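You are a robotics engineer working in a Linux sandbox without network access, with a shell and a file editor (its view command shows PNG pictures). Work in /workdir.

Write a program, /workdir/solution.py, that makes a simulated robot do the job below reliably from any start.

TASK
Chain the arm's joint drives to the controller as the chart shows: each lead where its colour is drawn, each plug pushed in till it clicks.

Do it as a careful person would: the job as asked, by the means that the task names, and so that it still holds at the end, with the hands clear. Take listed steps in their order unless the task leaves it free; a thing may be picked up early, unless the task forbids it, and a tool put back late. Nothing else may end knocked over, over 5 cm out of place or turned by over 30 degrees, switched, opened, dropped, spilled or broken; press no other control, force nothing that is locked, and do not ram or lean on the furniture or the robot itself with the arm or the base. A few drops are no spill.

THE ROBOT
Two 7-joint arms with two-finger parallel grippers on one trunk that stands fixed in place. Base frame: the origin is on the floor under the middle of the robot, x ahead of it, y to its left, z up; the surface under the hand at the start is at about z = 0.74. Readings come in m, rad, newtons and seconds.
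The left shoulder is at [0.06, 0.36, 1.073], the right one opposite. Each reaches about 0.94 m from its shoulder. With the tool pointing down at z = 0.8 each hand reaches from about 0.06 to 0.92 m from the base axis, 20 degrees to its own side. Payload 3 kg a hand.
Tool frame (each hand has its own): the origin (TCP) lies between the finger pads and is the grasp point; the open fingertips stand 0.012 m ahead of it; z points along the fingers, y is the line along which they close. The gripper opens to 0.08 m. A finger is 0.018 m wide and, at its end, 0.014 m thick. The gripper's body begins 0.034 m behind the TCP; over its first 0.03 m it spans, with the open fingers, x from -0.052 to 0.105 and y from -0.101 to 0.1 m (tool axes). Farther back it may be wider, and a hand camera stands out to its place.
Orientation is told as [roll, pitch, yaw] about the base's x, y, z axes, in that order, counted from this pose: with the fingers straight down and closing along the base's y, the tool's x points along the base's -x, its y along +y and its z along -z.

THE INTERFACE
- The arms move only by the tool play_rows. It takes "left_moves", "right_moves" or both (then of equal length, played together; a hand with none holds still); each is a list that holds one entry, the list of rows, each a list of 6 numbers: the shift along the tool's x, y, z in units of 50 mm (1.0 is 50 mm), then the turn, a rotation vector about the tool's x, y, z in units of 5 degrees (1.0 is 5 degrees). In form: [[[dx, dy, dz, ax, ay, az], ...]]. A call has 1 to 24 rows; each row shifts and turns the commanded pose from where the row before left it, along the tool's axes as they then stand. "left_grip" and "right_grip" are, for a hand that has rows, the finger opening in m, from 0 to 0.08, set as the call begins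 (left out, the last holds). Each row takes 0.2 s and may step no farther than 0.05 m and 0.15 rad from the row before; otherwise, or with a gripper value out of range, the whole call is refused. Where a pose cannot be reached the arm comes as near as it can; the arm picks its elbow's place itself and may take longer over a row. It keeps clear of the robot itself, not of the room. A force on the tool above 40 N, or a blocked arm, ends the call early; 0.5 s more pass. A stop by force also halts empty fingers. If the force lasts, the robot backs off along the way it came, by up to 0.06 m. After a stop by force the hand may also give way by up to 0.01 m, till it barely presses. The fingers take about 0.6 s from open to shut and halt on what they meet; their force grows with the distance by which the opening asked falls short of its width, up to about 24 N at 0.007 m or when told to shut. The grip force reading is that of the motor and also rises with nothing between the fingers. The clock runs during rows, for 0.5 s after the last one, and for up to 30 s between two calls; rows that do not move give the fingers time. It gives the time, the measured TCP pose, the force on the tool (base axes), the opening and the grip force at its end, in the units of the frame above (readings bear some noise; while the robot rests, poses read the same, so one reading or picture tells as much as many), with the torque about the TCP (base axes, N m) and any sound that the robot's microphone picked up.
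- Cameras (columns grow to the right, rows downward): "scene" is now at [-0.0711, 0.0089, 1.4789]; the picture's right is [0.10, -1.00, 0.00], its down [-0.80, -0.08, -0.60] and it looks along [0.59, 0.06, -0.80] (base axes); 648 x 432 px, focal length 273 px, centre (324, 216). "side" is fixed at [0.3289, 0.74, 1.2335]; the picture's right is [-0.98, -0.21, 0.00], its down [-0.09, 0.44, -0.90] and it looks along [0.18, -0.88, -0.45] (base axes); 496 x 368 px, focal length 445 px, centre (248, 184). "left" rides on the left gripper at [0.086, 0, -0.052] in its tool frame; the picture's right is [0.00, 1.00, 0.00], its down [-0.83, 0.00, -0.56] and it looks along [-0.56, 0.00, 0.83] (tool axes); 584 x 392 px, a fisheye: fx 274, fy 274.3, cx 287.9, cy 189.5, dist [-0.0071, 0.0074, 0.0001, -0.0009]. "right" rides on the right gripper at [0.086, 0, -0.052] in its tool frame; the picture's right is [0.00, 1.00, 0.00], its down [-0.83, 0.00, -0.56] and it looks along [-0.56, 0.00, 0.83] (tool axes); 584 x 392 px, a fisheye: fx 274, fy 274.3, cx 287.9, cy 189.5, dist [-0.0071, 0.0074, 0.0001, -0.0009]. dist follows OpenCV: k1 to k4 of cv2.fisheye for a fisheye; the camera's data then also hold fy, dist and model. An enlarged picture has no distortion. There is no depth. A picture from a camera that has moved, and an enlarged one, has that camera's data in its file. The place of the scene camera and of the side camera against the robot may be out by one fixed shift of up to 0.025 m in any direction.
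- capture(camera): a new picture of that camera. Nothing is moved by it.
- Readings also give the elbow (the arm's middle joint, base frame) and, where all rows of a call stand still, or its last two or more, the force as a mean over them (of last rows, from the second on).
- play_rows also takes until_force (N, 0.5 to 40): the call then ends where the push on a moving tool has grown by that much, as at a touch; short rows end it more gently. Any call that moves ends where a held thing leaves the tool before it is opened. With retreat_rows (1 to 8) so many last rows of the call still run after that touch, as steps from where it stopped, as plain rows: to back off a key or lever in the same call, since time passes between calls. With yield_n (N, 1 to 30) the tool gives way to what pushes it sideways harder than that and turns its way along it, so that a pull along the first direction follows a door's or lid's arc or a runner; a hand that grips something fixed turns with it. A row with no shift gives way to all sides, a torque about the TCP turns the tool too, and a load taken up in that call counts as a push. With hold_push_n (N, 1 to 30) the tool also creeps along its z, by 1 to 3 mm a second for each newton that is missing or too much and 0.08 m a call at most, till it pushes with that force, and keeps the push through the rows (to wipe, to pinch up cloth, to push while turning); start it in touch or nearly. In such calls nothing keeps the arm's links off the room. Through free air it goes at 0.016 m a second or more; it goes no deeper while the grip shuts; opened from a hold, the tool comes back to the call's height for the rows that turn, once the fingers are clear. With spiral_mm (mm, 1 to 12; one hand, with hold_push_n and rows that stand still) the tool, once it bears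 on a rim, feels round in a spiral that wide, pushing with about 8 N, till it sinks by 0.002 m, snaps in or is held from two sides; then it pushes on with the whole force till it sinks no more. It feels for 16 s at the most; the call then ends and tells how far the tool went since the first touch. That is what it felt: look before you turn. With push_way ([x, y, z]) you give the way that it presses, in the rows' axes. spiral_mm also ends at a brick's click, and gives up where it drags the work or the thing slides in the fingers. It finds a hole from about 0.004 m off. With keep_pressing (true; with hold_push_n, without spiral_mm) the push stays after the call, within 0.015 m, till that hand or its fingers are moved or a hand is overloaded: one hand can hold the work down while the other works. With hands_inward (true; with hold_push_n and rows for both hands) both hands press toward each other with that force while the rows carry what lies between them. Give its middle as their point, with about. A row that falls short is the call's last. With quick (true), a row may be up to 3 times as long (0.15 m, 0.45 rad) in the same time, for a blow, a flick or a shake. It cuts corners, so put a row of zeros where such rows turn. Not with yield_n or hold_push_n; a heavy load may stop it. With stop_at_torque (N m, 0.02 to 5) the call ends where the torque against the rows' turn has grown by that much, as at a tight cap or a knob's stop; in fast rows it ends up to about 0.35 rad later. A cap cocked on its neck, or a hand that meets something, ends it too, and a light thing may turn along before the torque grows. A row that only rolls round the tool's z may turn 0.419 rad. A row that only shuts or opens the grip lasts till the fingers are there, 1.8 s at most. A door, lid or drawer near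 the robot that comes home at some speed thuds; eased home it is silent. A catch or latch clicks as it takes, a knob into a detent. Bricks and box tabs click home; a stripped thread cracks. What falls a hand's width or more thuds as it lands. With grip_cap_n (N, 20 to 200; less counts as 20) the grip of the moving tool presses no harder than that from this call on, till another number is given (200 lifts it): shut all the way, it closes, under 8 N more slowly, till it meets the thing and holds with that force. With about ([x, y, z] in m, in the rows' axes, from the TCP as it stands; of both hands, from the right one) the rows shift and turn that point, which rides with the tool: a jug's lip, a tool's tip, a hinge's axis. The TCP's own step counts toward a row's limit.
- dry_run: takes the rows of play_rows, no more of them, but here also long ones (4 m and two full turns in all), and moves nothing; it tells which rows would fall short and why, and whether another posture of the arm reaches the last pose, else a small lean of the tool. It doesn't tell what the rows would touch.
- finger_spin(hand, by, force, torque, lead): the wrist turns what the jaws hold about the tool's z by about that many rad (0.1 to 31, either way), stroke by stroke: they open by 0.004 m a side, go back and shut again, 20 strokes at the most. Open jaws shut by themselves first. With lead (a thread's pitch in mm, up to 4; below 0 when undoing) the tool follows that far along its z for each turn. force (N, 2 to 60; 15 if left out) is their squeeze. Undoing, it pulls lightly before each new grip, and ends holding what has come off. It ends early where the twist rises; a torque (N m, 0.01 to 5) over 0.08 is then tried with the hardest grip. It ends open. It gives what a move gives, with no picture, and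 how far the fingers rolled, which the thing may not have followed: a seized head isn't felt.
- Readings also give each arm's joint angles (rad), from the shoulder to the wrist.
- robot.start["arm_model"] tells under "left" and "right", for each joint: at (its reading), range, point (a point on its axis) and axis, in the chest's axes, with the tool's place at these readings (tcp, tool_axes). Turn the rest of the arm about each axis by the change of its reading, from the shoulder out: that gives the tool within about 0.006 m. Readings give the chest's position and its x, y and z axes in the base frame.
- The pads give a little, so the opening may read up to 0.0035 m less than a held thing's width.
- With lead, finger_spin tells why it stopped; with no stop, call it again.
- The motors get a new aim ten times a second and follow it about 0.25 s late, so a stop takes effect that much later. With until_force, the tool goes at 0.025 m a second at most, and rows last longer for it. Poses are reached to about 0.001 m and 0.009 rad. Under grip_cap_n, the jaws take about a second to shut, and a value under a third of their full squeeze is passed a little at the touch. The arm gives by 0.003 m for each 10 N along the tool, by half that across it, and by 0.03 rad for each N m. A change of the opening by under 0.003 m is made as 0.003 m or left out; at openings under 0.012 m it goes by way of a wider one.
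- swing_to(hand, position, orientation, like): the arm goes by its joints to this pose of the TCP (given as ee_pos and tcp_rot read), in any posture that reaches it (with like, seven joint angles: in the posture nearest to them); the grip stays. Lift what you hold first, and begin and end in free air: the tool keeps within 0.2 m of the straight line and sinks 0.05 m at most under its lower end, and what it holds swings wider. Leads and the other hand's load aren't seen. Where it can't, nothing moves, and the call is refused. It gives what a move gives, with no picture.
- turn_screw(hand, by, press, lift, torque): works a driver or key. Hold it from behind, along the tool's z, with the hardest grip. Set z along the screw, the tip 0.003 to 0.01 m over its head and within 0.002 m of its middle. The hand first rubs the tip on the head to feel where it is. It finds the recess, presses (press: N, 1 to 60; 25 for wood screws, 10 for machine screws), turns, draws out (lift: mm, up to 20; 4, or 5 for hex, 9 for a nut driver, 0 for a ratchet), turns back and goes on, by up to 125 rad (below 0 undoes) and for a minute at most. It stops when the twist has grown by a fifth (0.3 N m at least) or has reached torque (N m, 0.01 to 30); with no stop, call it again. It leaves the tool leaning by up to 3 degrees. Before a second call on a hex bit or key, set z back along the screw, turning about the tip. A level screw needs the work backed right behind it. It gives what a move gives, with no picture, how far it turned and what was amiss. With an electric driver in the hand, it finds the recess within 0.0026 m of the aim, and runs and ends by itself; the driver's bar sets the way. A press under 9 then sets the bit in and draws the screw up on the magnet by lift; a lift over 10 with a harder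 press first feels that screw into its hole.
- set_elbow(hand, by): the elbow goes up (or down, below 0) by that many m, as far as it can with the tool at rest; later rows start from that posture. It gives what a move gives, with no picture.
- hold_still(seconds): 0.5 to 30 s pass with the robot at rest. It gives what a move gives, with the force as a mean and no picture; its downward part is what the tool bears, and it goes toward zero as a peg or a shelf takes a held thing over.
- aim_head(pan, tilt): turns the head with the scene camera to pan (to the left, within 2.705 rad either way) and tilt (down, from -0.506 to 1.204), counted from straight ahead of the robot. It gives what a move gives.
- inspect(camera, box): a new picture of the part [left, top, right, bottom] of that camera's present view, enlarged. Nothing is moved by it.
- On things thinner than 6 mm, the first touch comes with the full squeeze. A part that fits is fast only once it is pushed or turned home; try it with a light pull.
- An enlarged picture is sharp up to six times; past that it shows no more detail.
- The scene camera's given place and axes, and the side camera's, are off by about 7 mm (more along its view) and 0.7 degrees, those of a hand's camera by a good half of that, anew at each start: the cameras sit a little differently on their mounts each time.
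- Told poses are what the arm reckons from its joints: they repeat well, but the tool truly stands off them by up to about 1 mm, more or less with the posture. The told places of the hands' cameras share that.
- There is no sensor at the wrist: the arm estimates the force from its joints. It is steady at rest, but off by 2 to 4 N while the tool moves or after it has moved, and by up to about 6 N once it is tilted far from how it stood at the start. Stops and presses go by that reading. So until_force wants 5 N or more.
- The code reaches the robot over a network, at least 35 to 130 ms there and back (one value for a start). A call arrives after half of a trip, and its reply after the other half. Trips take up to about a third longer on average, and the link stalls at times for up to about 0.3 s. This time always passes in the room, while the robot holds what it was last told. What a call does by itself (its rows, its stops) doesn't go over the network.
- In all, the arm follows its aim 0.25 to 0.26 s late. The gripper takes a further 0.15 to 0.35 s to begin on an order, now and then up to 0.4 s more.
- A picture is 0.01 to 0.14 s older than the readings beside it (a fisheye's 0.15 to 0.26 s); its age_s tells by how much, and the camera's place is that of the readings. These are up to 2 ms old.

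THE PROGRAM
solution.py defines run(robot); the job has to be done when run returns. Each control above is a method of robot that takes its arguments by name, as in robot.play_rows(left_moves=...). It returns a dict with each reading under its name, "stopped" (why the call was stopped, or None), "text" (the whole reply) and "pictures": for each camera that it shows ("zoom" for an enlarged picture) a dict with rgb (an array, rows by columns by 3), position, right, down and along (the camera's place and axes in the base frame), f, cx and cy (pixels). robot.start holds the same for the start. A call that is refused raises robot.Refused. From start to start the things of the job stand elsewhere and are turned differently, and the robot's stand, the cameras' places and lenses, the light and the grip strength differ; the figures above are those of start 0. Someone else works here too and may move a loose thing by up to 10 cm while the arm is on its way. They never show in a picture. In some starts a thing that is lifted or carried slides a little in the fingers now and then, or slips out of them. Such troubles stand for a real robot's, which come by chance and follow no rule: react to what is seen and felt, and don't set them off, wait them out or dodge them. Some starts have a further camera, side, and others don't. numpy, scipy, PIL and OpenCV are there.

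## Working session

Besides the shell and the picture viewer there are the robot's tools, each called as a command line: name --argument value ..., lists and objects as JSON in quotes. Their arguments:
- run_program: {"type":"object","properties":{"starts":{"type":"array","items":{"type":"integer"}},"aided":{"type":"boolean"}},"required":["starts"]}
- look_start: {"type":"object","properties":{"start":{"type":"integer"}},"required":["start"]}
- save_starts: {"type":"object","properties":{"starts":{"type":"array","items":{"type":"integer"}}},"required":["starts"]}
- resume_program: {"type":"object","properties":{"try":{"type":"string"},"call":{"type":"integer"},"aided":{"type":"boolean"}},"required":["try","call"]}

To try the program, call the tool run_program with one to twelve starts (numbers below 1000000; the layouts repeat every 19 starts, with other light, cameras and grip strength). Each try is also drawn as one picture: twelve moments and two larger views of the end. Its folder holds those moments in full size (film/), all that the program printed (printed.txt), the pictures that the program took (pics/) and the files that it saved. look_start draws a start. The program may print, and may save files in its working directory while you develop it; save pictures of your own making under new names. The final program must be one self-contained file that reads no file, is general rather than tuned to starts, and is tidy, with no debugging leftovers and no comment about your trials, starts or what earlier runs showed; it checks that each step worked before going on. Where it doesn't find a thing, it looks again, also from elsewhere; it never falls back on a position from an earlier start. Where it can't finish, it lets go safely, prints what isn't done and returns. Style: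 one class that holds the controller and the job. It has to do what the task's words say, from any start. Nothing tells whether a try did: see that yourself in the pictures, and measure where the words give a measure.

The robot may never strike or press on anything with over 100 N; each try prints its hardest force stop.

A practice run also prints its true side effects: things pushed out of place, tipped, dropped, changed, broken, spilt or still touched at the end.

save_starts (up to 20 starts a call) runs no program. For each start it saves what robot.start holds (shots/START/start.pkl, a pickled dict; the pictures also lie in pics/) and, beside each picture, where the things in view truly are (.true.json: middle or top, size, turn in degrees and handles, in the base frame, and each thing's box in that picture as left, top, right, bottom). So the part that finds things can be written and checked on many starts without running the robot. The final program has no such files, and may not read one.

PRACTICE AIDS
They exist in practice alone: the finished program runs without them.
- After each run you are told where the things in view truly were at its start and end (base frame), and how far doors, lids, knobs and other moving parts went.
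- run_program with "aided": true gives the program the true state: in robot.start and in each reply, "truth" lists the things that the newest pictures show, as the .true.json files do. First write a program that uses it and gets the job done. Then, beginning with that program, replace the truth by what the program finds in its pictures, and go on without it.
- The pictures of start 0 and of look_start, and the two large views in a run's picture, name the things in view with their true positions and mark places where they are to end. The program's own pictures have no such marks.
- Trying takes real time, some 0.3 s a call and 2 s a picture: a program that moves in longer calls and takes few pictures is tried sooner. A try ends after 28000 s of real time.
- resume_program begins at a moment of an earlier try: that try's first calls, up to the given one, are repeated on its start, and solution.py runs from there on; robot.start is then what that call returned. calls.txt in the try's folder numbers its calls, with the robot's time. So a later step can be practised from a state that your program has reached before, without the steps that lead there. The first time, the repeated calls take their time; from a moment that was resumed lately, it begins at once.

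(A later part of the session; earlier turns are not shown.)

```bash
cd /workdir && sed -n 420,840p core.py
```

```text
        return found if len(found) >= 2 else []

    def misses(self, sightings, rail, mount=np.zeros(6)):
        """How far, in pixels, the sockets were seen from where they would appear."""
        return np.concatenate([
            self.project(self.corrected(view, mount),
                         self.place(0, SOCKETS[socket], rail[2], rail)) - pixel
            for view, socket, pixel in sightings])

    def fit_rail(self, sightings, doubt):
        """Improve the sockets' place by these sightings; `doubt` is how far it may be out."""
        known = self.rail
        self.rail = least_squares(
            lambda rail: np.r_[self.misses(sightings, rail), (rail - known) / doubt],
            known, loss="soft_l1", x_scale=0.001).x

    def measure_rail(self):
        """Place the sockets with the hand cameras, then set the head camera right by them."""
        from_afar = self.find_rail()
        close = []
        for hand, along in (("left", SOCKETS[:3].mean()), ("right", SOCKETS[-3:].mean())):
            self.calibrate(hand, along)
            close += self.sight_sockets(hand, along)
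            self.park(hand)
        if len(close) < 3:
            raise Setback("the sockets were not seen from close by")
        self.fit_rail(close, doubt=np.array([0.05, 0.05, 0.001, 0.05]))
        self.mount["scene"] = least_squares(
            lambda mount: np.r_[self.misses(from_afar, self.rail, mount), mount / 0.012],
            np.zeros(6), loss="soft_l1", x_scale=0.001).x

    def read_chart(self):
        """Read the order of the four coloured loops drawn on the chart behind the drives."""
        for alongs in ((-0.1, 0.64), (-0.35, 0.35), (0.2, 0.9)):
            view = self.look("scene", self.region((-0.15, -0.33), alongs, (TABLE, TABLE + 0.25)))
            behind = self.against_rail(self.ground_map(view, TABLE))[0] < -0.1
            masks = self.masks(view)
            boxes = [sorted((cv2.boundingRect(blob) for blob in
                             self.blobs(cv2.dilate(np.uint8(masks[colour] & behind), None), 60)),
                            key=lambda box: -box[3])[:6] for colour in HUES]
            best = (0.6, None)
            for choice in product(*boxes):
                left, top, width, height = np.array(choice, float).T
                steps = np.diff(np.sort(left + width / 2))
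                rises = np.diff(top[np.argsort(left)])
                uneven = (np.ptp(height) + np.ptp(steps) + np.ptp(rises)) / height.mean()
                if uneven < best[0] and 0.4 * height.mean() < steps.mean() < 2 * height.mean():
                    best = (uneven, [list(HUES)[index] for index in np.argsort(left)])
            if best[1]:
                self.order = best[1]
                return
        raise Setback("the chart could not be read")

    # --------------------------------------------------------------------- plugs

    def draw_plug(self, view, shape, centre, yaw):
        """A plug's silhouette in a view: 1 where it is coloured, 2 on its white tip."""
        canvas = np.zeros(shape, np.uint8)
        turn = self.spin(yaw)
        parts = [(TIP, 2), (NECK, 1), (BODY, 1)]
        if (view["place"] - centre) @ turn[:, 0] > 0.015:
            parts.reverse()
        for corners, label in parts:
            pixels = self.project(view, centre + corners @ turn.T)
            pixels -= 0.5 * np.sign(pixels - pixels.mean(0))    # the fill includes the border
            cv2.fillConvexPoly(canvas, cv2.convexHull(np.int32(pixels * 16)), label, shift=4)
        return canvas

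    def fit_plug(self, view, evidence, seed):
        """Fit a lying plug to the evidence round a seed point; returns centre, yaw and quality."""
        reach = 0.045 * view["f"] / np.linalg.norm(seed - view["place"])
        pixel = self.project(view, seed)
        left, top = np.maximum(pixel - reach, 0).astype(int)
        right, bottom = (pixel + reach).astype(int)
        coloured, white = (layer[top:bottom, left:right].copy() for layer in evidence)
        crop = dict(view, middle=view["middle"] - [left, top])

        def unpack(free):
            return seed + [free[0] / 1000, free[1] / 1000, 0], free[2] / 20

        def cost(free):
            canvas = self.draw_plug(crop, coloured.shape, *unpack(free))
            return -float(coloured[canvas == 1].sum() + white[canvas == 2].sum())

        def refined(free, size):
            simplex = free + np.vstack([np.zeros(3), size * np.eye(3)])
            return minimize(cost, free, method="Nelder-Mead",
                            options={"initial_simplex": simplex, "xatol": 0.1, "fatol": np.inf})

        turned = [np.array([0, 0, 20 * yaw]) for yaw in np.radians(np.arange(0, 360, 15))]
        guesses = [min(turned[first:first + 6], key=cost) for first in range(0, 24, 6)]
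        best = min((refined(guess, 3.0) for guess in guesses), key=lambda result: result.fun)
        centre, yaw = unpack(refined(best.x, 1.0).x)
        canvas = self.draw_plug(crop, coloured.shape, centre, yaw)
        whole = not (canvas[[0, -1]].any() or canvas[:, [0, -1]].any())
        quality = coloured[canvas == 1].mean() if whole and canvas.any() else 0.0
        return centre, self.wrap(yaw), quality

    def find_plugs(self, view, masks, colour):
        """The plugs of one colour in a view. They are rubbed out of that colour's mask."""
        height, width = masks[colour].shape
        middle = self.ground(view, [width / 2, height / 2], LYING)
        scale = view["f"] / ((middle - view["place"]) @ view["axes"][:, 2])
        hidden = np.any([masks[other] for other in HUES if other != colour], axis=0)
        plugs = []
        density = cv2.GaussianBlur(np.float32(masks[colour]), (0, 0), 0.006 * scale)
        for _ in range(5):
            _, peak, _, pixel = cv2.minMaxLoc(density)
            if peak < 0.5:
                break
            own = masks[colour]
            evidence = (np.where(own, 1.0, np.where(hidden, 0.0, -1.0)),
                        np.where(masks["white"], 1.0, np.where(own, -1.0, 0.0)))
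            centre, yaw, quality = self.fit_plug(view, evidence, self.ground(view, pixel, LYING))
            cv2.circle(density, pixel, int(0.012 * scale), 0, -1)
            if quality > 0.55:
                plugs.append({"colour": colour, "centre": centre, "yaw": yaw, "quality": quality,
                              "eye": view["place"], "stuck": False})
                covered = cv2.dilate(self.draw_plug(view, own.shape, centre, yaw), None,
                                     iterations=int(0.002 * scale) + 1) > 0
                masks[colour] = own & ~covered
                density[covered] = 0
        return plugs

    def take_stock(self, views):
        """Note the plugs and the cords that these views show."""
        back, along = np.mgrid[-0.06:0.37:0.001, -0.28:0.82:0.001]
        grid = np.r_[self.rail[:2], CORD_HEIGHT] \
            - np.dstack([back, along, 0 * back]) @ self.spin(self.rail[3]).T
        whole, ends = ({colour: np.zeros(back.shape, np.uint8) for colour in HUES} for _ in "12")
        plugs = []
        for view in views:
            masks = self.masks(view)
            to_map = partial(cv2.remap, map1=np.float32(self.project(view, grid)), map2=None,
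                             interpolation=cv2.INTER_NEAREST)
            backs, alongs = self.against_rail(self.ground_map(view, TABLE))
            bench = (backs > back.min()) & (backs < back.max()) \
                & (alongs > along.min()) & (alongs < along.max())
            for colour in HUES:
                masks[colour] &= bench
                whole[colour] |= to_map(np.uint8(masks[colour]))
                for plug in self.find_plugs(view, masks, colour):
                    plugs.append(plug)
                    shape = to_map(self.draw_plug(view, bench.shape, plug["centre"], plug["yaw"]))
                    whole[colour] |= shape == 2
                    ends[colour] |= cv2.dilate(shape, None, iterations=3)
        sparse = np.zeros(back.shape, bool)
        sparse[::2, ::2] = True
        self.spread = {colour: grid[sparse & (whole[colour] > 0)] for colour in HUES}
        self.cords = {colour: grid[sparse & (whole[colour] > ends[colour])] for colour in HUES}
        parts = {colour: self.parts_of(whole[colour]) for colour in HUES}
        self.stacked = {}
        for upper, lower in permutations(HUES, 2):
            for part in parts[upper]:
                near = cv2.dilate(np.uint8(part), np.ones((9, 9), np.uint8)) > 0
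                touches = [grid[near & piece] for piece in parts[lower] if (near & piece).any()]
                if len(touches) > 1:
                    self.stacked[upper, lower] = grid[sparse & part]
                    hidden = self.bridges(grid[sparse & part], touches)
                    self.cords[lower] = np.vstack([self.cords[lower], hidden])
        self.sort_plugs(plugs)

    @staticmethod
    def parts_of(patch):
        """The parts into which a lead is cut by what lies over it, from large to small."""
        _, labels, boxes, _ = cv2.connectedComponentsWithStats(patch)
        sizes = boxes[:, cv2.CC_STAT_AREA]
        return [labels == label for label in np.argsort(-sizes) if label and sizes[label] > 40]

    @staticmethod
    def way_lengths(points, sources):
        """How far it is from the nearest source to each point of a lead, along that lead."""
        gaps = cdist(*2 * [np.vstack([*sources, points])[:, :2]])
        return dijkstra(gaps * np.maximum(1, gaps / 0.008), indices=range(len(sources)),
                        min_only=True)[len(sources):]

    def bridges(self, points, touches):
        """The points of an upper lead under which a lower one runs on from piece to piece."""
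        lengths = np.array([self.way_lengths(points, touch[::8]) for touch in touches])
        detours = lengths[:, None] + lengths
        links = detours[minimum_spanning_tree(detours.min(2) + 0.001).nonzero()]
        return points[(links < links.min(1, keepdims=True) + 0.004).any(0)]

    def sort_plugs(self, plugs):
        """Keep the two best plugs of each colour, and tell those in sockets from the others."""
        self.filled, self.loose, kept = set(), [], []
        for plug in sorted(plugs, key=lambda plug: -plug["quality"]):
            same = [other for other in kept if other["colour"] == plug["colour"]]
            if len(same) == 2 or any(
                    np.linalg.norm(other["centre"] - plug["centre"]) < 0.015 for other in same):
                continue
            kept.append(plug)
            sight = plug["eye"] - plug["centre"]
            back, along = self.against_rail(
                plug["centre"] + sight * (self.rail[2] - LYING) / sight[2])
            socket = int(np.argmin(np.abs(SOCKETS - along)))
            if abs(back - SEATED_BACK) > 0.013 or abs(along - SOCKETS[socket]) > 0.008:
                self.loose.append(plug)
                continue
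            self.filled.add(socket)
            if socket not in self.clicked:
                centre = self.place(max(back, SEATED_BACK + 0.001), SOCKETS[socket], self.rail[2])
                self.loose.append(dict(plug, centre=centre, yaw=self.rail[3], stuck=True))

    def survey(self):
        """Look over the bench from the head, and from the hands too if a plug is missing."""
        frames = [self.region((-0.07, 0.34), (along - 0.2, along + 0.2), (TABLE,))
                  for along in SOCKETS.mean() + np.array([-0.32, 0.0, 0.32])]
        views = [self.look("scene", frame) for frame in frames]
        self.take_stock(views)
        if len(self.loose) + len(self.clicked) < len(SOCKETS) and self.steps["search"] < 4:
            self.steps["search"] += 1
            for hand, alongs in (("left", (-0.12, 0.14)), ("right", (0.66, 0.4))):
                for along in alongs:
                    over = self.place(0.12, along, TABLE + 0.28)
                    if self.move(hand, (over, self.attitude(self.rail[3], -0.45))):
                        frame = self.region((0.0, 0.3), (along - 0.18, along + 0.18), (TABLE,))
                        views.append(self.look(hand, frame))
                self.park(hand)
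            self.take_stock(views)
        for colour in self.order:
            if len(self.plugs_of(colour)) > len(self.open_sockets(colour)):
                self.clicked -= set(self.sockets_of(colour)) - self.filled

    def footprints(self, plugs):
        return np.concatenate([np.zeros((0, 3))] + [
            plug["centre"] + FOOTPRINT @ self.spin(plug["yaw"]).T for plug in plugs])

    def count_within(self, points, centre, yaw, aheads, asides):
        """How many points lie within these distances ahead of a place and to either side of it."""
        ahead, aside, _ = ((points - centre) @ self.spin(yaw)).T
        return np.sum((aheads[0] < ahead) & (ahead < aheads[1])
                      & (asides[0] <= abs(aside)) & (abs(aside) < asides[1]))

    def crowding(self, plug, centre, yaw):
        """How much of the other leads and plugs hinders taking a plug at this place."""
        cords = np.concatenate([cord for colour, cord in self.cords.items()
                                if colour != plug["colour"]])
        others = self.footprints(other for other in self.loose if other is not plug)
        return self.count_within(cords, centre, yaw, (-0.045, 0.028), (0, 0.017)) \
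            + 4 * self.count_within(others, centre, yaw, (-0.024, 0.004), (0, 0.028))

    @staticmethod
    def strand(points, near):
        """The middle and the yaw of a cord near a place; None unless it is one plain strand."""
        close = points[np.linalg.norm((points - near)[:, :2], axis=1) < 0.014]
        if len(close) < 12:
            return None
        middle = close.mean(0)
        _, sizes, axes = np.linalg.svd((close - middle)[:, :2], full_matrices=False)
        return (middle, np.arctan2(*axes[0, ::-1])) if sizes[1] < 0.35 * sizes[0] else None

    def cord_holds(self, colour):
        """Places to grip a cord, best first: the length to the nearer plug, middle and yaw."""
        cord = self.cords[colour]
        necks = [plug["centre"] - 0.03 * self.spin(plug["yaw"])[:, 0]
                 for plug in self.plugs_of(colour)]
        lengths = self.way_lengths(cord, necks)
        foreign = np.concatenate([self.cords[other] for other in HUES if other != colour])
        clutter = np.concatenate([cord, foreign, self.footprints(self.loose)])
        ranked = []
        for point, length in zip(cord[::3], lengths[::3]):
            strand = self.strand(cord, point)
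            if strand and length < CORD_LENGTH \
                    and self.count_within(foreign, *strand, (-0.014, 0.014), (0, 0.014)) < 4:
                crowd = self.count_within(clutter, *strand, (-0.013, 0.013), (0.008, 0.026))
                cost = abs(length - CORD_LENGTH / 2) + 0.005 * min(crowd, 12)
                ranked.append((cost, length, *strand))
        holds = []
        for _, length, middle, yaw in sorted(ranked, key=lambda entry: entry[0]):
            if all(np.linalg.norm(middle - hold[1]) > 0.015 for hold in holds):
                holds.append((length, middle, yaw))
        return holds

    # ------------------------------------------------------------------ handling

    def intrusion(self, pose):
        """How far a pose would have to be drawn back for the hand to keep off the drives."""
        corners = pose[0] + HAND_CORNERS @ pose[1].T
        back, along = self.against_rail(corners)
        if along.max() < -0.1 or along.min() > SOCKETS[-1] + 0.1:
            return 0.0
        limit = np.where(corners[:, 2] < DRIVES_TOP, 0.008, -0.1)
        for socket in self.clicked:
            limit[(corners[:, 2] < self.rail[2] + 0.012)
                  & (abs(along - SOCKETS[socket]) < 0.012)] = 0.06
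        return max(0.0, np.max(limit - back))

    def eased(self, hand, place, yaw):
        """A pose in the air: upright, but leaning where the arm cannot fold any tighter."""
        out = place[:2] - SHOULDERS[hand]
        lean = np.clip((0.335 - np.linalg.norm(out)) / 0.2, 0,
                       min(0.5, 0.1 + 10 * (place[2] - PINCH_HEIGHT)))
        axis = np.array([-out[1], out[0], 0]) / np.linalg.norm(out)
        axes = Rotation.from_rotvec(lean * axis).as_matrix() @ self.attitude(yaw, 0)
        return place - self.intrusion((place, axes)) * self.spin(self.rail[3])[:, 0], axes

    @staticmethod
    def strain(hand, places):
        """By how much these places lie outside the ring that a hand works in; below 0 inside."""
        distances = np.linalg.norm(np.array(places)[:, :2] - SHOULDERS[hand], axis=1)
        return max(NEAREST - distances.min(), distances.max() - FARTHEST)

    def hands_for(self, colour, places):
        """The hands that may reach these places: the best placed first, unless it last failed."""
        strains = {hand: self.strain(hand, places) for hand in SIDES}
        return sorted((hand for hand in SIDES if strains[hand] < 0.08),
                      key=lambda hand: (hand == self.spurned.get(colour), strains[hand]))

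    def close_look(self, hand, centre, yaw):
        """A hand camera's enlarged view of the table round a place."""
        frame = np.array(list(product((-0.05, 0.05), (-0.05, 0.05), (0,))))
        return self.look(hand, centre + frame @ self.spin(yaw).T)

    def grip_at(self, hand, place, axes):
        """Come down gently and shut the fingers; returns the width between them."""
        self.go(hand, [(place + [0, 0, 0.008], axes)], guard=8)
        self.go(hand, [(place, axes)], guard=8, step=0.002)
        return self.set_grip(hand, 0.0)

    # --------------------------------------------------------- carrying by the cord

    def pinching(self, middle, yaw, tilt):
        """The tool's pose for gripping a cord that lies on the table."""
        height = PINCH_HEIGHT + 0.012 * (np.cos(tilt) - 1) + 0.009 * np.sin(tilt)
        return np.r_[middle[:2], height], self.attitude(yaw, tilt)

    def pinch_yaws(self, hand, middle, yaw, turn):
        """The tool's yaws for gripping a cord that leave the wrist room to turn, best first."""
        easiest = np.arctan2(*(middle[:2] - SHOULDERS[hand])[::-1]) + WRIST_MIDDLE
        starts = sorted(self.wrap(yaw + np.array([0, np.pi])),
                        key=lambda start: abs(start + turn / 2 - easiest))
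        return [start for start in starts if max(abs(start), abs(start + turn)) < 2.6]

    def peeling(self, hand, middle, yaw, heading, hang, back, along):
        """The stages of peeling a cord off the table and laying it out before the drives.

        Both ways are arcs round the plugs' tips, so that the cord stays taut and drags little.
        """
        turn = self.wrap(self.rail[3] - heading)
        pinch = np.r_[middle[:2], PINCH_HEIGHT]
        span = min(hang, 0.185)
        arc = [(np.sin(angle), hang * np.cos(angle)) for angle in np.radians([0, 15, 35, 60, 80])]
        lift = [pinch + self.spin(heading) @ [0.9 * span * (1 - sine), 0, rise]
                for sine, rise in arc[::-1]]
        lay = [self.place(back + (span + 0.012) * sine, along, PINCH_HEIGHT + rise)
               for sine, rise in (*arc, (1.0, 0.004))]
        high = PINCH_HEIGHT + hang + 0.045
        return {
            "lift": [self.eased(hand, place, yaw) for place in (*lift, np.r_[lift[-1][:2], high])],
            "travel": [self.eased(hand, self.place(0.11, aside, high), yaw + share * turn)
                       for aside, share in ((self.against_rail(lift[-1])[1], 0.5), (along, 1))],
            "lay": [self.eased(hand, place, yaw + turn) for place in lay]}

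    def lifting_routes(self, colour, along):
        """Ways to lift a lead by its middle and lay it out facing the drives, best first."""
        plugs = np.mean([plug["centre"] for plug in self.plugs_of(colour)], axis=0)
        backs = (0.045, 0.028) if SOCKETS[0] <= along <= SOCKETS[-1] else (0.02,)
        for length, middle, yaw in self.cord_holds(colour):
            hang = max(length, CORD_LENGTH - length) + 0.033
            if hang > 0.24:
                continue
            across = self.spin(yaw)[:, 1]
            toward = plugs - middle + np.copysign(0.03, (plugs - middle) @ across) * across
            heading = np.arctan2(toward[1], toward[0])
            ends = [middle, self.place(0.03, along, TABLE), self.place(hang, along, TABLE)]
            for back, hand in product(backs, self.hands_for(colour, ends)):
                for start in self.pinch_yaws(hand, middle, yaw, self.wrap(self.rail[3] - heading)):
                    yield {"hand": hand, "yaw": start, "grasp": self.pinching(middle, start, 0),
                           **self.peeling(hand, middle, start, heading, hang, back, along)}

    def dragging_routes(self, colour, along):
        """Ways to draw a lead over the table, away from the drives and toward `along`."""
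        for tilt, (_, middle, yaw) in product((0, LEANING["tilt"]), self.cord_holds(colour)):
            back, now = self.against_rail(middle)
            goal = self.place(np.clip(back, 0.2, 0.24), np.clip(along, now - 0.1, now + 0.1),
                              PINCH_HEIGHT)
            for hand in self.hands_for(colour, [middle, goal]):
                for start in self.pinch_yaws(hand, middle, yaw, 0):
                    place, axes = self.pinching(middle, start, tilt)
                    yield {"hand": hand, "yaw": start, "grasp": (place, axes), "travel": [],
                           "lift": [(place + [0, 0, 0.015], axes)],
                           "lay": [self.eased(hand, goal + [0, 0, rise], start)
                                   for rise in (0.02, 0.004)]}

    def take_cord(self, hand, colour, route):
        """Measure a cord from just above it and grip it."""
        self.go(hand, route["approach"], grip=CORD_OPENING)
        place, axes = route["grasp"]
        view = self.close_look(hand, place, route["yaw"])
        points, masks = self.ground_map(view, CORD_HEIGHT), self.masks(view)
        strand = self.strand(points[masks[colour]], place)
        if not strand or abs(np.sin(strand[1] - route["yaw"])) > 0.35:
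            raise Setback("the cord is no longer where it was seen")
        between = {name: self.count_within(points[masks[name]], *strand, (-0.01, 0.01), (0, 0.01))
                   for name in HUES}
        if sum(between.values()) > 1.15 * between[colour]:
            raise Setback("another lead would be gripped along with it")
        place = np.r_[strand[0][:2], place[2]]
        self.go(hand, [self.eased(hand, place + [0, 0, 0.04], route["yaw"])])
        if not 0.001 < self.grip_at(hand, place, axes) < 0.006:
            raise Setback("the grip missed the cord")

    def carry(self, colour, routes):
        """Move a lead by its cord along the first route in reach; tells whether there was one."""
        for route in islice((route for route in routes if not self.intrusion(route["grasp"])), 24):
            hand, place = route["hand"], route["grasp"][0]
            route["approach"] = [self.eased(hand, place + [0, 0, rise], route["yaw"])
                                 for rise in (0.23, 0.09)]
            if self.reaches(hand, [*route["approach"], route["grasp"],
                                   *route["lift"], *route["travel"], *route["lay"]]):
                break
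        else:
            return False
        way_back = []
        try:
            self.take_cord(hand, colour, route)
            for stage, guard in (("lift", 10), ("travel", None), ("lay", 10)):
                for pose in route[stage]:
                    way_back.insert(0, self.pose(hand))
                    self.go(hand, [pose], guard=guard)
```

```bash
cd /workdir && sed -n 840,1229p core.py
```

```text
                    self.go(hand, [pose], guard=guard)
        except Setback:
            self.spurned[colour] = hand
            if self.holds(hand) and self.pose(hand)[0][2] > TABLE + 0.06:
                for pose in way_back:
                    self.move(hand, pose, guard=10)
            raise
        finally:
            self.set_grip(hand, CORD_OPENING)
            self.park(hand)
        return True

    # --------------------------------------------------------- carrying by a plug

    def plug_route(self, plug, goal, yaw, hold):
        """The tool's poses from above a plug down to it, and with it to a goal."""
        back, along = self.against_rail(plug["centre"])
        goal_back, goal_along = self.against_rail(goal)
        lane = 0.06 + 0.05 * abs(np.sin(plug["yaw"] - self.rail[3]))
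        stops = [(plug["centre"] + [0, 0, 0.02], plug["yaw"]),
                 (self.place(max(back, lane), along, TABLE + 0.055), plug["yaw"]),
                 (self.place(max(goal_back, 0.06), goal_along, TABLE + 0.055), yaw),
                 (self.place(goal_back + 0.012, goal_along, goal[2] + 0.008), yaw), (goal, yaw)]
        if plug["stuck"]:
            stops[:-1] = [(self.place(0.07, along, self.rail[2]), yaw)]
        place, axes = self.holding(plug["centre"], plug["yaw"], hold)
        above = np.r_[place[:2], FREE_HEIGHT], self.attitude(plug["yaw"] + hold["flip"], 0)
        return {"approach": [above, (place + [0, 0, 0.09], axes)], "grasp": (place, axes),
                "carry": [self.holding(*stop, hold) for stop in stops], "hold": hold}

    def hand_for(self, colour, route, beyond=()):
        """A hand that can follow a plug's route without touching the drives, or None."""
        if max(self.intrusion(route["grasp"]), self.intrusion(route["carry"][-1])) > 0.006:
            return None
        path = [*route["approach"], route["grasp"], *route["carry"], *beyond]
        wrists = [place - 0.2 * axes[:, 2] for place, axes in path]
        return next((hand for hand in self.hands_for(colour, wrists) if self.reaches(hand, path)),
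                    None)

    def take_plug(self, hand, plug, route):
        """Measure a plug from just above it and grip it; returns the hold that came of it."""
        self.go(hand, route["approach"], grip=OPENING)
        if not plug["stuck"]:
            view = self.close_look(hand, plug["centre"], plug["yaw"])
            seen = [other for other in self.find_plugs(view, self.masks(view), plug["colour"])
                    if np.linalg.norm(other["centre"] - plug["centre"]) < 0.015
                    and abs(self.wrap(other["yaw"] - plug["yaw"])) < 0.5]
            if not seen:
                self.elusive = plug
                raise Setback("the plug is no longer where it was seen")
            plug = seen[0]
        place, axes = self.holding(plug["centre"], plug["yaw"], route["hold"])
        self.go(hand, [(place + [0, 0, 0.04], axes)])
        if not 0.012 < self.grip_at(hand, place, axes) < 0.019:
            raise Setback("the grip missed the plug")
        offset = (self.pose(hand)[0] - plug["centre"]) @ self.spin(plug["yaw"])
        return dict(route["hold"], behind=-offset[0], above=offset[2])

    def put_down(self, hand, hold):
        """Let go of a plug; lower it to the table first, unless it sits in a socket."""
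        place, axes = self.pose(hand)
        if self.holds(hand) and self.against_rail(place)[0] > 0.042:
            self.move(hand, (np.r_[place[:2], LYING + hold["above"] + 0.001], axes), guard=6)
        if self.shut[hand]:
            self.set_grip(hand, OPENING)

    def free_spot(self, plug, along):
        """A place near `along`, before the drives, with as little clutter as can be."""

        def cost(spot):
            crowd = self.crowding(plug, self.place(*spot, LYING), self.rail[3])
            return np.hypot(spot[0] - 0.08, spot[1] - along) + 0.1 * (crowd > 0) + 0.001 * crowd

        spots = product(np.arange(0.07, 0.15, 0.01), along + np.arange(-0.03, 0.031, 0.01))
        return self.place(*min(spots, key=cost), LYING + 0.001)

    def shift(self, plug, spot, yaw):
        """Take a plug where it is and lay it on a spot, turned as far toward `yaw` as may be."""
        for most, hold in product((2.2, 1.4, 0.0), [LEANING] if plug["stuck"] else SHIFTING):
            turn = np.clip(self.wrap(yaw - plug["yaw"]), -most, most)
            start = self.wrap(plug["yaw"] + hold["flip"])
            route = self.plug_route(plug, spot, plug["yaw"] + turn, hold)
            hand = max(abs(start), abs(start + turn)) < 2.3 and self.hand_for(plug["colour"], route)
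            if hand:
                break
        else:
            raise Setback("no hand can take the plug")
        try:
            hold = self.take_plug(hand, plug, route)
            path = self.plug_route(plug, spot, plug["yaw"] + turn, hold)["carry"]
            self.go(hand, path[:-1], guard=32 if plug["stuck"] else 10)
            self.move(hand, path[-1], guard=6)
        except Setback:
            self.spurned[plug["colour"]] = hand
            raise
        finally:
            self.put_down(hand, hold)
            self.park(hand)

    def lay_flat(self, plug):
        """Draw a plug that stands on its tip away from the drives, on which its lead leans."""
        sight = plug["eye"] - plug["centre"]
        back, along = self.against_rail(plug["centre"] + sight * 0.02 / sight[2])
        axes = self.attitude(self.rail[3], LEANING["tilt"])
        path = [(self.place(back + away, along, TABLE + rise), axes)
                for away, rise in ((0.02, 0.24), (0.05, 0.06), (0.0, 0.03), (0.1, 0.02))]
        hands = self.hands_for(plug["colour"], [place for place, _ in path])
        hand = next((hand for hand in hands if self.reaches(hand, path)), None)
        if not hand:
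            raise Setback("no hand can take the plug")
        try:
            self.go(hand, path[:2], grip=0.05)
            self.move(hand, path[2], guard=8)
            self.set_grip(hand, 0.0)
            if not self.holds(hand):
                raise Setback("the grip missed the plug")
            self.move(hand, path[3], guard=10)
        finally:
            self.set_grip(hand, 0.05)
            self.park(hand)

    def push_home(self, hand):
        """Push the held plug into the socket before it; tells whether it clicked.

        The plug feels for the hole in a spiral. If it jams inside, it is rocked as it is pushed.
        """
        inward = self.spin(self.rail[3])[:, 0]
        for spiral in (5, 8, 8):
            place, axes = self.pose(hand)
            push = partial(self.call, "play_rows", hold_push_n=28,
                           push_way=(inward @ axes).tolist())
            if self.against_rail(place)[0] > 0.037:
                reply = push(**{hand + "_moves": [[[0.0] * 6] * 6]}, spiral_mm=spiral)
            else:
                mouth = (0.028 * inward - [0, 0, LEANING["above"]]) @ axes
                reply = push(**{hand + "_moves": [ROCKING]}, about=mouth.tolist())
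                place, axes = self.pose(hand)
                self.move(hand, (place - 0.005 * inward, axes))
            if any(sound in str(reply.get("heard")) for sound in ("snap", "click")):
                return True
            if not self.holds(hand):
                break
        return False

    def seat(self, plug, socket):
        """Take a plug and push it into a socket; tells whether a hand could try that."""
        yaw = self.rail[3]
        outside, before, home = (self.place(SEATED_BACK + gap, SOCKETS[socket], self.rail[2])
                                 for gap in (0.065, 0.017, -0.003))
        route = self.plug_route(plug, before, yaw, LEANING)
        hand = self.hand_for(plug["colour"], route, [
            self.holding(place, yaw, LEANING) for place in (home, outside + [0, 0, 0.1])])
        if not hand:
            return False
        hold = LEANING
        try:
            hold = self.take_plug(hand, plug, route)
            if self.state[hand + "_grip_width"] < 0.0152:
                raise Setback("the plug lies on its side")
            path = self.plug_route(plug, before, yaw, hold)["carry"]
            self.go(hand, path[:-1], guard=10)
            self.move(hand, path[-1], guard=8)
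            if not self.holds(hand):
                raise Setback("it slipped from the fingers")
            if not self.push_home(hand):
                self.go(hand, [self.holding(outside, yaw, hold)], guard=32)
                raise Setback("the plug did not click")
            self.clicked.add(socket)
            self.set_grip(hand, OPENING)
        except Setback:
            self.spurned[plug["colour"]] = hand
            raise
        finally:
            self.put_down(hand, hold)
            self.park(hand)
        return True

    # ----------------------------------------------------------------------- job

    def home(self, colour):
        """The slot before the pair of sockets that the chart gives to this colour."""
        return self.order.index(colour)

    def sockets_of(self, colour):
        return [2 * self.home(colour), 2 * self.home(colour) + 1]

    def open_sockets(self, colour):
        return [socket for socket in self.sockets_of(colour) if socket not in self.clicked]

    def plugs_of(self, colour):
        """The loose plugs of a lead, from left to right."""
        return sorted((plug for plug in self.loose if plug["colour"] == colour),
                      key=lambda plug: self.against_rail(plug["centre"])[1])

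    def askew(self, plug):
        return abs(self.wrap(plug["yaw"] - self.rail[3]))

    def handy(self, plug):
        """Whether a plug can be taken as it lies and be put into a socket."""
        centre, yaw, cord = plug["centre"], plug["yaw"], self.cords[plug["colour"]]
        own = self.count_within(cord, centre, yaw, (-0.024, 0.028), (0, 0.017))
        return self.askew(plug) < 1.6 and own + self.crowding(plug, centre, yaw) < 4 \
            and self.intrusion(self.holding(centre, yaw, LEANING)) < 0.006

    def astray(self, colour):
        """Whether a lead has no plug in and does not lie neatly before its own sockets."""
        plugs = self.plugs_of(colour)
        if len(self.open_sockets(colour)) < 2 or not plugs:
            return False
        backs, alongs = self.against_rail(np.array([plug["centre"] for plug in plugs]))
        neat = len(plugs) == 2 and backs.max() < 0.125 and alongs[1] - alongs[0] > 0.04 \
            and all(self.handy(plug) and self.askew(plug) < 0.6 for plug in plugs)
        elsewhere = np.abs(alongs - SLOTS[self.home(colour)]).max() > 0.085
        return elsewhere or (not neat and self.steps[colour, "laid"] < 3)

    def ready(self, colour):
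        """Whether a lead can be plugged in without any other being moved first."""
        tangled = any(self.astray(other) for pair in self.stacked if colour in pair
                      for other in pair)
        return not (tangled or self.astray(colour)) and all(map(self.handy, self.plugs_of(colour)))

    def room(self, plug):
        """The distance from a plug to the nearest plug of another lead."""
        others = [other["centre"] for other in self.loose if other["colour"] != plug["colour"]]
        others += [self.place(SEATED_BACK, SOCKETS[socket], LYING)
                   for socket in self.clicked - set(self.sockets_of(plug["colour"]))]
        return min((np.linalg.norm(other - plug["centre"]) for other in others), default=1.0)

    def obstruction(self, colour, slot):
        """What it costs to use a slot while this lead lies as it does now."""
        back, along = self.against_rail(self.spread[colour])
        cord = np.sum((abs(along - SLOTS[slot]) < 0.06) & (back < 0.26)) > 15
        plug = any(abs(self.against_rail(plug["centre"])[1] - SLOTS[slot]) < 0.07
                   for plug in self.plugs_of(colour))
        return 7 if plug else 3 if cord else 0

    def plan(self, leads):
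        """The lead and the slot with which the cheapest way to bring these leads home begins.

        A lead should be lifted only while no other lies on it, and be laid only in a free slot
        that the same hand reaches.
        """
        movable = [colour for colour in leads if len(self.open_sockets(colour)) == 2]
        strays = [colour for colour in movable if self.astray(colour)]
        blocks = {(colour, slot): self.obstruction(colour, slot)
                  for colour in self.order for slot in range(len(SLOTS))}

        @lru_cache(maxsize=None)
        def effort(colour, now, slot):
            if now is None:
                holds = self.cord_holds(colour)
                start = holds[0][1] if holds else self.plugs_of(colour)[0]["centre"]
            else:
                start = self.place(0.215, SLOTS[now], TABLE)
            ends = [start, self.place(0.03, SLOTS[slot], TABLE)]
            strain = min(self.strain(hand, ends) for hand in SIDES)
            return 2 + np.linalg.norm(ends[1] - start) + 100 * max(0, strain) \
                + 2 * self.steps[colour, slot]

        @lru_cache(maxsize=None)
        def cheapest(state):
            slots = dict(zip(self.order, state))
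            if all(colour not in strays if now is None else now == self.home(colour)
                   for colour, now in slots.items()):
                return 0, None, None
            options = []
            for colour, slot in product(movable, range(len(SLOTS))):
                now = slots[colour]
                if now is not None and (now == self.home(colour) or slot != self.home(colour)):
                    continue
                cost = effort(colour, now, slot)
                for other, there in slots.items():
                    if other != colour and there is None:
                        cost += blocks[other, slot]
                        cost += 10 * (now is None and (other, colour) in self.stacked)
                    elif other != colour:
                        cost += 10 * (there == slot)
                after = tuple(slot if other == colour else slots[other] for other in self.order)
                options.append((cost + cheapest(after)[0], colour, slot))
            return min(options)

        return cheapest((None,) * len(self.order))[1:]

    def bring(self, colour, slot):
        """Carry a lead to a slot; if that fails or leaves it tangled, draw it elsewhere first."""
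        self.steps[colour, slot] += 1
        along, fails = SLOTS[slot], self.fails[colour] % 5
        tangled = any(colour in pair for pair in self.stacked)
        in_vain = tangled and self.steps[colour, "tangled"] >= 2
        if fails < 2 and not in_vain and self.carry(colour, self.lifting_routes(colour, along)):
            self.steps[colour, "laid"] += slot == self.home(colour)
            self.steps[colour, "tangled"] += tangled
            return
        self.steps[colour, "tangled"] = 0
        routes = list(self.dragging_routes(colour, along))
        if fails == 4 or not self.carry(colour, routes[::-1] if fails % 2 else routes):
            plugs = self.plugs_of(colour)
            plug = plugs[self.steps[colour, "any"] % len(plugs)]
            now = self.against_rail(plug["centre"])[1]
            spot = self.place(0.19, np.clip(along, now - 0.1, now + 0.1), LYING + 0.001)
            self.shift(plug, spot, plug["yaw"])

    def unhook(self, upper, lower):
        """Part two leads that are hooked through each other, by lifting a plug over the other."""
        self.steps["unhook"] += 1
        plug = min(self.plugs_of(upper),
                   key=lambda plug: cdist([plug["centre"]], self.stacked[upper, lower]).min())
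        ways = (self.spread[lower] - plug["centre"]) * [1, 1, 0]
        way = ways[np.argmin(np.linalg.norm(ways, axis=1))]
        spot = plug["centre"] + way * (1 + 0.045 / np.linalg.norm(way)) + [0, 0, 0.001]
        self.shift(plug, spot, plug["yaw"])

    def connect(self, colour):
        """Seat a plug of a lead, or else lay it afresh; failing that, begin the lead anew.

        The plug with less room goes first, because its mate then swings outward.
        """
        plugs, sockets = self.plugs_of(colour), self.open_sockets(colour)
        if len(plugs) < len(sockets):
            along = self.against_rail(plugs[0]["centre"])[1]
            sockets = sorted(sockets, key=lambda socket: abs(SOCKETS[socket] - along))
        pairs = sorted(zip(plugs, sockets), key=lambda pair: self.room(pair[0]))
        for plug, socket in pairs:
            if self.fails[colour] % 3 < 2 and self.handy(plug) and self.seat(plug, socket):
                return
        self.steps[colour, "shift"] += 1
        if self.steps[colour, "shift"] % 3:
            plug, socket = pairs[self.steps[colour, "shift"] % len(pairs)]
            self.shift(plug, self.free_spot(plug, SOCKETS[socket]), self.rail[3])
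        else:
            self.clicked -= set(self.sockets_of(colour)) & self.filled
            self.steps[colour, "laid"] = 0

    def next_step(self, leads):
        """The lead to work on next, and the step to take with it."""
        elusive, self.elusive = self.elusive, None
        for plug in (plug for plug in self.loose if plug["colour"] in leads):
            if plug["stuck"]:
                spot = self.place(0.09, self.against_rail(plug["centre"])[1], LYING + 0.001)
                return plug["colour"], partial(self.shift, plug, spot, self.rail[3])
            if elusive and np.linalg.norm(plug["centre"] - elusive["centre"]) < 0.008:
                return plug["colour"], partial(self.lay_flat, plug)
        for upper, lower in sorted(self.stacked, key=lambda pair: len(self.stacked[pair])):
            if (lower, upper) in self.stacked and upper in leads and self.steps["unhook"] < 3:
                return upper, partial(self.unhook, upper, lower)
        colour, slot = next(filter(self.ready, leads), None), None
        if not colour:
            colour, slot = self.plan(leads)
        if slot is not None:
            return colour, partial(self.bring, colour, slot)
        colour = colour or min(leads, key=lambda colour: self.steps[colour, "any"])
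        return colour, partial(self.connect, colour)

    def wire(self):
        """Lay each lead before its sockets and plug it in; look and plan before every step."""
        most, spent = 0, Counter()
        while True:
            self.survey()
            if len(self.clicked) > most:
                most, spent = len(self.clicked), Counter()
            leads = [colour for colour in self.order if self.open_sockets(colour)
                     and self.plugs_of(colour) and spent[colour] < MOST_STEPS]
            if not leads:
                return
            colour, step = self.next_step(leads)
            spent[colour] += 1
            self.steps[colour, "any"] += 1
            try:
                step()
                self.fails[colour] = 0
            except Setback as setback:
                self.fails[colour] += 1
                print(f"{colour} lead: {setback}; looking again")

    def run(self):
        try:
            for hand in SIDES:
                self.park(hand)
            self.measure_rail()
            self.read_chart()
            self.wire()
        except Setback as trouble:
            print(f"Stopped: {trouble}")
        undone = [colour for colour in self.order or HUES
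                  if not self.order or self.open_sockets(colour)]
        print(f"Not plugged in: {', '.join(undone)}." if undone else "All leads are plugged in.")


def run(robot):
    Wiring(robot).run()
```

```bash
cd /workdir && ls runs/028_start41005 runs/028_start41005/film && cat runs/028_start41005/printed.txt | head -40 && wc -l runs/028_start41005/calls.txt && ls runs/028_start41005/pics | wc -l && cat dbg.py && cat inject.py && cat watch.py && cat mkres.py
```

```text
runs/028_start41005:
calls.txt
film
film.png
pics
printed.txt
solution.py

runs/028_start41005/film:
00_0s.png
01_39s.png
02_64s.png
03_107s.png
04_138s.png
05_196s.png
06_242s.png
07_344s.png
08_431s.png
09_599s.png
10_702s.png
11_809s.png
red lead: the arm fell short; looking again
red lead: the cord is no longer where it was seen; looking again
red lead: the cord is no longer where it was seen; looking again
red lead: the cord is no longer where it was seen; looking again
red lead: no hand can take the plug; looking again
Not plugged in: red.
466 runs/028_start41005/calls.txt
190


# ======================= practice logging (not part of the final program) =======================
import time as _time, pickle as _pickle, traceback as _tb
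def note(*a):
    with open("notes.txt", "a") as f: print(*a, file=f)
CAP = 1700
class Logged(Wiring):
    n = 0; truth = None; t0 = _time.time()
    def __init__(self, robot):
        if len(robot.start.get("pictures") or {}) < 3:
            robot.start["pictures"] = {c: robot.capture(camera=c)["pictures"][c] for c in ("scene", "left", "right")}
            robot.start.update({k: v for k, v in robot.hold_still(seconds=0.5).items() if k != "pictures"})
        super().__init__(robot); self.c0 = robot.start["clock"]
    def call(self, control, **a):
        t = _time.time()
        r = super().call(control, **a); self.n += 1
        with open("calls.log", "a") as f: _print(self.n, control, {k: (len(v[0]) if k.endswith("moves") else v) for k, v in a.items()}, r["text"][:900].replace("\n", " | "), file=f)
        if r.get("truth"): self.truth = r["truth"]
        if r.get("stopped") or r.get("heard") or "out of reach" in r["text"]:
            note("   !", control, "t=%.1f" % r["clock"], "heard=%s" % r.get("heard"), str(r.get("stopped"))[:150], "SHORT" if "out of reach" in r["text"] else "")
        return r
    def tr(self): return [q for q in self.truth or [] if q["name"] == "network plug"]
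    def show(self, p):
        b, a = self.against_rail(p["centre"]); s = "%s(%d,%d y%d q%d" % (p["colour"][0].upper(), b*1e3, a*1e3, np.degrees(p["yaw"]), p["quality"]*100)
        if self.tr():
            q = min(self.tr(), key=lambda q: np.linalg.norm(p["centre"]-q["centre"])); e = (p["centre"]-q["centre"])*1e3
            ey = np.degrees(self.wrap(p["yaw"]-np.radians(q["yaw"]+90))); h = round(1e3*np.diff(q["foot_top_z"])[0])
            e = e @ self.spin(p["yaw"])
            s += " e%.0f,%.0f,%.0f" % (e[0], e[1], ey) + (" t%d h%d" % (q["tilt"], h) if h != 15 else "")
        return s + ")"
    def move(self, hand, goal, **k):
        ok = super().move(hand, goal, **k)
        if not ok: note("   miss", hand, np.round(goal[0], 3), "err", np.round((self.pose(hand)[0]-goal[0])*1e3, 1), k, self.state[hand+"_joint angles"])
        return ok
    def calibrate(self, hand, along):
        super().calibrate(hand, along); note("calib", hand, np.round(self.mount[hand]*1e3, 1), self.white[hand])
    def measure_rail(self):
        super().measure_rail(); note("rail", np.round(self.rail*1e3, 1), "scene", np.round(self.mount["scene"]*1e3, 1))
    def fit_rail(self, s, doubt):
        super().fit_rail(s, doubt); note("fit_rail", [int(k[1]) for k in s], np.round(self.misses(s, self.rail), 1))
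    def read_chart(self):
        super().read_chart(); note("chart", self.order)
    def survey(self):
        if self.state["clock"] - self.c0 > CAP: raise Setback("practice time cap")
        super().survey()
        note("[%.0fs real %.0fs]" % (self.state["clock"], _time.time()-self.t0), "clicked", sorted(self.clicked), "filled", sorted(self.filled), *[self.show(p) for c in HUES for p in self.plugs_of(c)])
        _pickle.dump({k: getattr(self, k) for k in ("mount", "white", "rail", "order")}, open("calib.pkl", "wb"))
    def find_plugs(self, view, masks, colour):
        r = super().find_plugs(view, masks, colour)
        if view["camera"] != "scene": self.near = r
        return r
    def take_plug(self, hand, plug, route):
        self.near = []
        try: w = super().take_plug(hand, plug, route)
        finally: note("   take", hand, *[self.show(p) for p in self.near], "w", self.state[hand+"_grip_width"], "z %.4f" % self.pose(hand)[0][2], "j6", self.state[hand+"_joint angles"][5])
        return w
    def take_cord(self, hand, colour, route):
        try: super().take_cord(hand, colour, route)
        finally: note("   cord", hand, np.round(np.array(self.against_rail(route["grasp"][0]))*1e3), "b%d" % round(1e3*self.against_rail(route["lay"][-1][0])[0]), "moved %.1f" % (1e3*np.linalg.norm((self.pose(hand)[0]-route["grasp"][0])[:2])), "hang %.3f" % (route["lift"][-2][0][2]-PINCH_HEIGHT) if route["travel"] else "DRAG z%.4f" % route["grasp"][0][2], "w", self.state[hand+"_grip_width"])
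    def bring(self, colour, slot):
        note(" BRING", colour, "to %d" % (SLOTS[slot]*1e3), [a[0]+b[0] for a, b in self.stacked] or ""); return super().bring(colour, slot)
    def lay_flat(self, plug):
        note(" LAYFLAT", self.show(plug)); return super().lay_flat(plug)
    def unhook(self, a, b):
        note(" UNHOOK", a, b); return super().unhook(a, b)
    def carry(self, colour, routes):
        r = super().carry(colour, routes)
        if not r: note("   no route")
        return r
    def reaches(self, hand, path):
        r = super().reaches(hand, path)
        if not r: note("   d"+hand[0])
        return r
    def shift(self, plug, spot, yaw):
        note(" SHIFT", self.show(plug), "STUCK" if plug["stuck"] else "", "to", np.round(np.array(self.against_rail(spot))*1e3)); return super().shift(plug, spot, yaw)
    def seat(self, plug, socket):
        note(" SEAT", self.show(plug), "in", socket); r = super().seat(plug, socket)
        if not r: note("   no hand")
        return r
    def push_home(self, hand):
        r = super().push_home(hand); p = self.pose(hand)[0]; b, a = self.against_rail(p)
        note("   push", r, "back %.1f along %+.1f z %+.1f" % (b*1e3, 1e3*(a-SOCKETS[np.argmin(abs(SOCKETS-a))]), 1e3*(p[2]-self.rail[2])), self.state.get("the %s tool went since the first touch" % hand), "w", self.state[hand+"_grip_width"])
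        return r
_print = print
def print(*a, **k):
    if "file" not in k: note("   PRINT", *[str(x)[:150] for x in a])
    if "file" in k or "looking again" not in str(a[0]): _print(*a, **k)
def run(robot):
    try: Logged(robot).run()
    except Exception: note(_tb.format_exc()); raise

# ---- practice-only fault injection (tests my own recovery code) ----
class Faulty(Logged):
    def __init__(self, robot):
        super().__init__(robot)
        self.rng = np.random.default_rng(int(robot.start["pictures"]["scene"]["rgb"].sum()) % 99991)
        self.cord_at = set(self.rng.choice(5, 2, replace=False)); self.plug_at, self.off_at = ({int(k)} for k in self.rng.choice(8, 2, replace=False))
        self.nc = self.npl = 0; self.fuse = None
    def take_cord(self, hand, colour, route):
        super().take_cord(hand, colour, route)
        if self.nc in self.cord_at and route["travel"]: self.fuse = int(self.rng.integers(2, 12))
        self.nc += 1
    def take_plug(self, hand, plug, route):
        hold = super().take_plug(hand, plug, route)
        if self.npl in self.plug_at: self.fuse = int(self.rng.integers(1, 5))
        if self.npl in self.off_at:
            e = self.rng.uniform(-1, 1, 2) * [0.005, 0.005]; note("   FAULT offset", np.round(e*1e3, 1))
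            hold = dict(hold, behind=hold["behind"]+e[0], above=hold["above"]+e[1])
        self.npl += 1
        return hold
    def move(self, hand, goal, **k):
        if self.fuse is not None and self.shut[hand]:
            self.fuse -= 1
            if self.fuse < 0:
                self.fuse = None; p = self.pose(hand)[0]
                note("   FAULT drop at", np.round(np.array([*self.against_rail(p), p[2]-TABLE])*1e3))
                self.set_grip(hand, 0.025); self.call("hold_still", seconds=1.0); self.set_grip(hand, 0.0)
        return super().move(hand, goal, **k)
def run(robot):
    try: Faulty(robot).run()
    except Exception: note(_tb.format_exc()); raise

# ---- practice only: how the held plug sits in the fingers ----
class Watch(Logged):
    def peek(self, hand, tag):
        place, axes = self.pose(hand)
        frame = np.array(list(product((-0.04, 0.04), (-0.05, 0.05), (-0.03, 0.035))))
        v = self.look(hand, place + frame @ axes.T)
        place, axes = self.pose(hand)
        if self.tr():
            q = min(self.tr(), key=lambda q: np.linalg.norm(place - q["centre"]))
            yaw = np.arctan2(-axes[0, 1], axes[1, 1]); o = (place - q["centre"]) @ self.spin(yaw) * 1e3
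            note("   %s n%d behind %.1f side %.1f above %.1f tilt %d h%d dyaw %.0f w %.4f" % (tag, self.n, -o[0], o[1], o[2], q["tilt"], round(1e3*np.diff(q["foot_top_z"])[0]), q["yaw"]+90-np.degrees(yaw), self.state[hand+"_grip_width"]))
    def push_home(self, hand):
        self.peek(hand, "PRE"); r = super().push_home(hand)
        if not r: self.peek(hand, "POST")
        return r
def run(robot):
    try: Watch(robot).run()
    except Exception: note(_tb.format_exc()); raise
# build a practice solution.py that skips calibration (for resume_program): mkres.py <run dir> "<clicked>"
import sys,pickle
c=pickle.load(open(sys.argv[1]+'/calib.pkl','rb'))
s=open('core.py').read()+open('dbg.py').read()+f'''
from numpy import array, float32
class Resumed(Logged):
    def measure_rail(self): self.__dict__.update({c!r}); self.clicked = set({sys.argv[2]})
    def read_chart(self): pass
def run(robot):
    try: Resumed(robot).run()
    except Exception: note(_tb.format_exc()); raise
'''
open('solution.py','w').write(s)
```

View /workdir/runs/028_start41005/film.png

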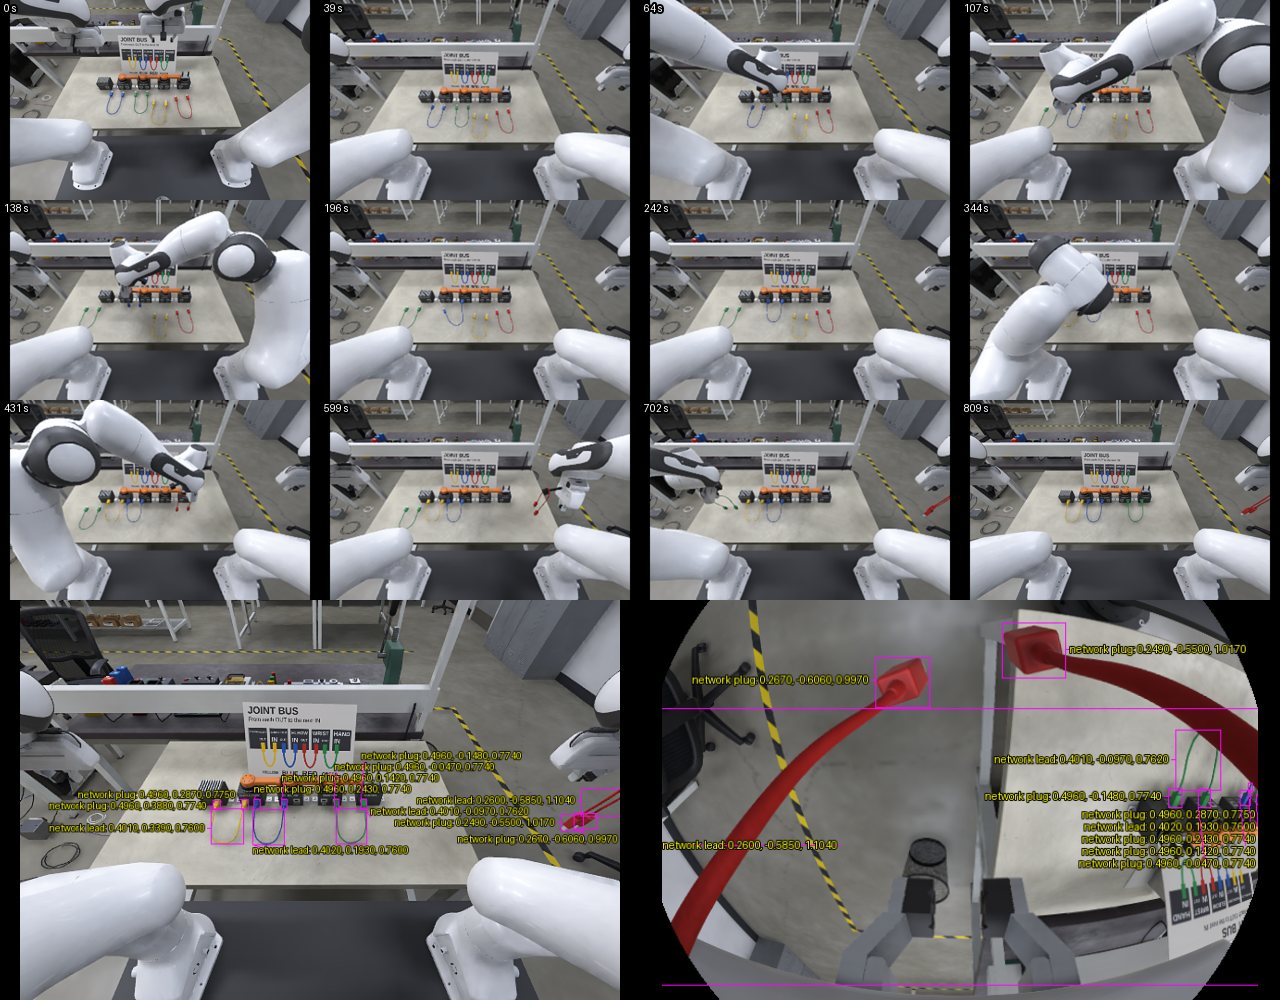

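```bash
cd /workdir && grep -n "spiral\|hold_push" runs/028_start41005/calls.txt | cut -c1-330; echo; ls runs/028_start41005/pics | grep png | tr '\n' ' '
```

```text
000_left.png 000_right.png 000_scene.png 000_side.png 007_scene.png 008_zoom.png 009_zoom.png 010_zoom.png 013_zoom.png 017_zoom.png 024_zoom.png 028_zoom.png 034_zoom.png 035_zoom.png 036_zoom.png 037_zoom.png 043_zoom.png 074_zoom.png 075_zoom.png 076_zoom.png 083_zoom.png 113_zoom.png 114_zoom.png 115_zoom.png 121_zoom.png 140_zoom.png 141_zoom.png 142_zoom.png 148_zoom.png 169_zoom.png 170_zoom.png 171_zoom.png 177_zoom.png 205_zoom.png 206_zoom.png 207_zoom.png 212_zoom.png 235_zoom.png 236_zoom.png 237_zoom.png 243_zoom.png 261_zoom.png 262_zoom.png 263_zoom.png 269_zoom.png 294_zoom.png 295_zoom.png 296_zoom.png 301_zoom.png 325_zoom.png 326_zoom.png 327_zoom.png 330_zoom.png 333_zoom.png 338_zoom.png 341_zoom.png 349_zoom.png 356_zoom.png 357_zoom.png 358_zoom.png 361_zoom.png 364_zoom.png 368_zoom.png 371_zoom.png 381_zoom.png 387_zoom.png 388_zoom.png 389_zoom.png 392_zoom.png 395_zoom.png 399_zoom.png 402_zoom.png 410_zoom.png 416_zoom.png 417_zoom.png 418_zoom.png 421_zoom.png 424_zoom.png 429_zoom.png 432_zoom.png 435_zoom.png 436_zoom.png 437_zoom.png 442_zoom.png 466_zoom.png 468_zoom.png 469_zoom.png 474_zoom.png 490_zoom.png 491_zoom.png 492_zoom.png 498_zoom.png 514_zoom.png 515_zoom.png 516_zoom.png 
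```

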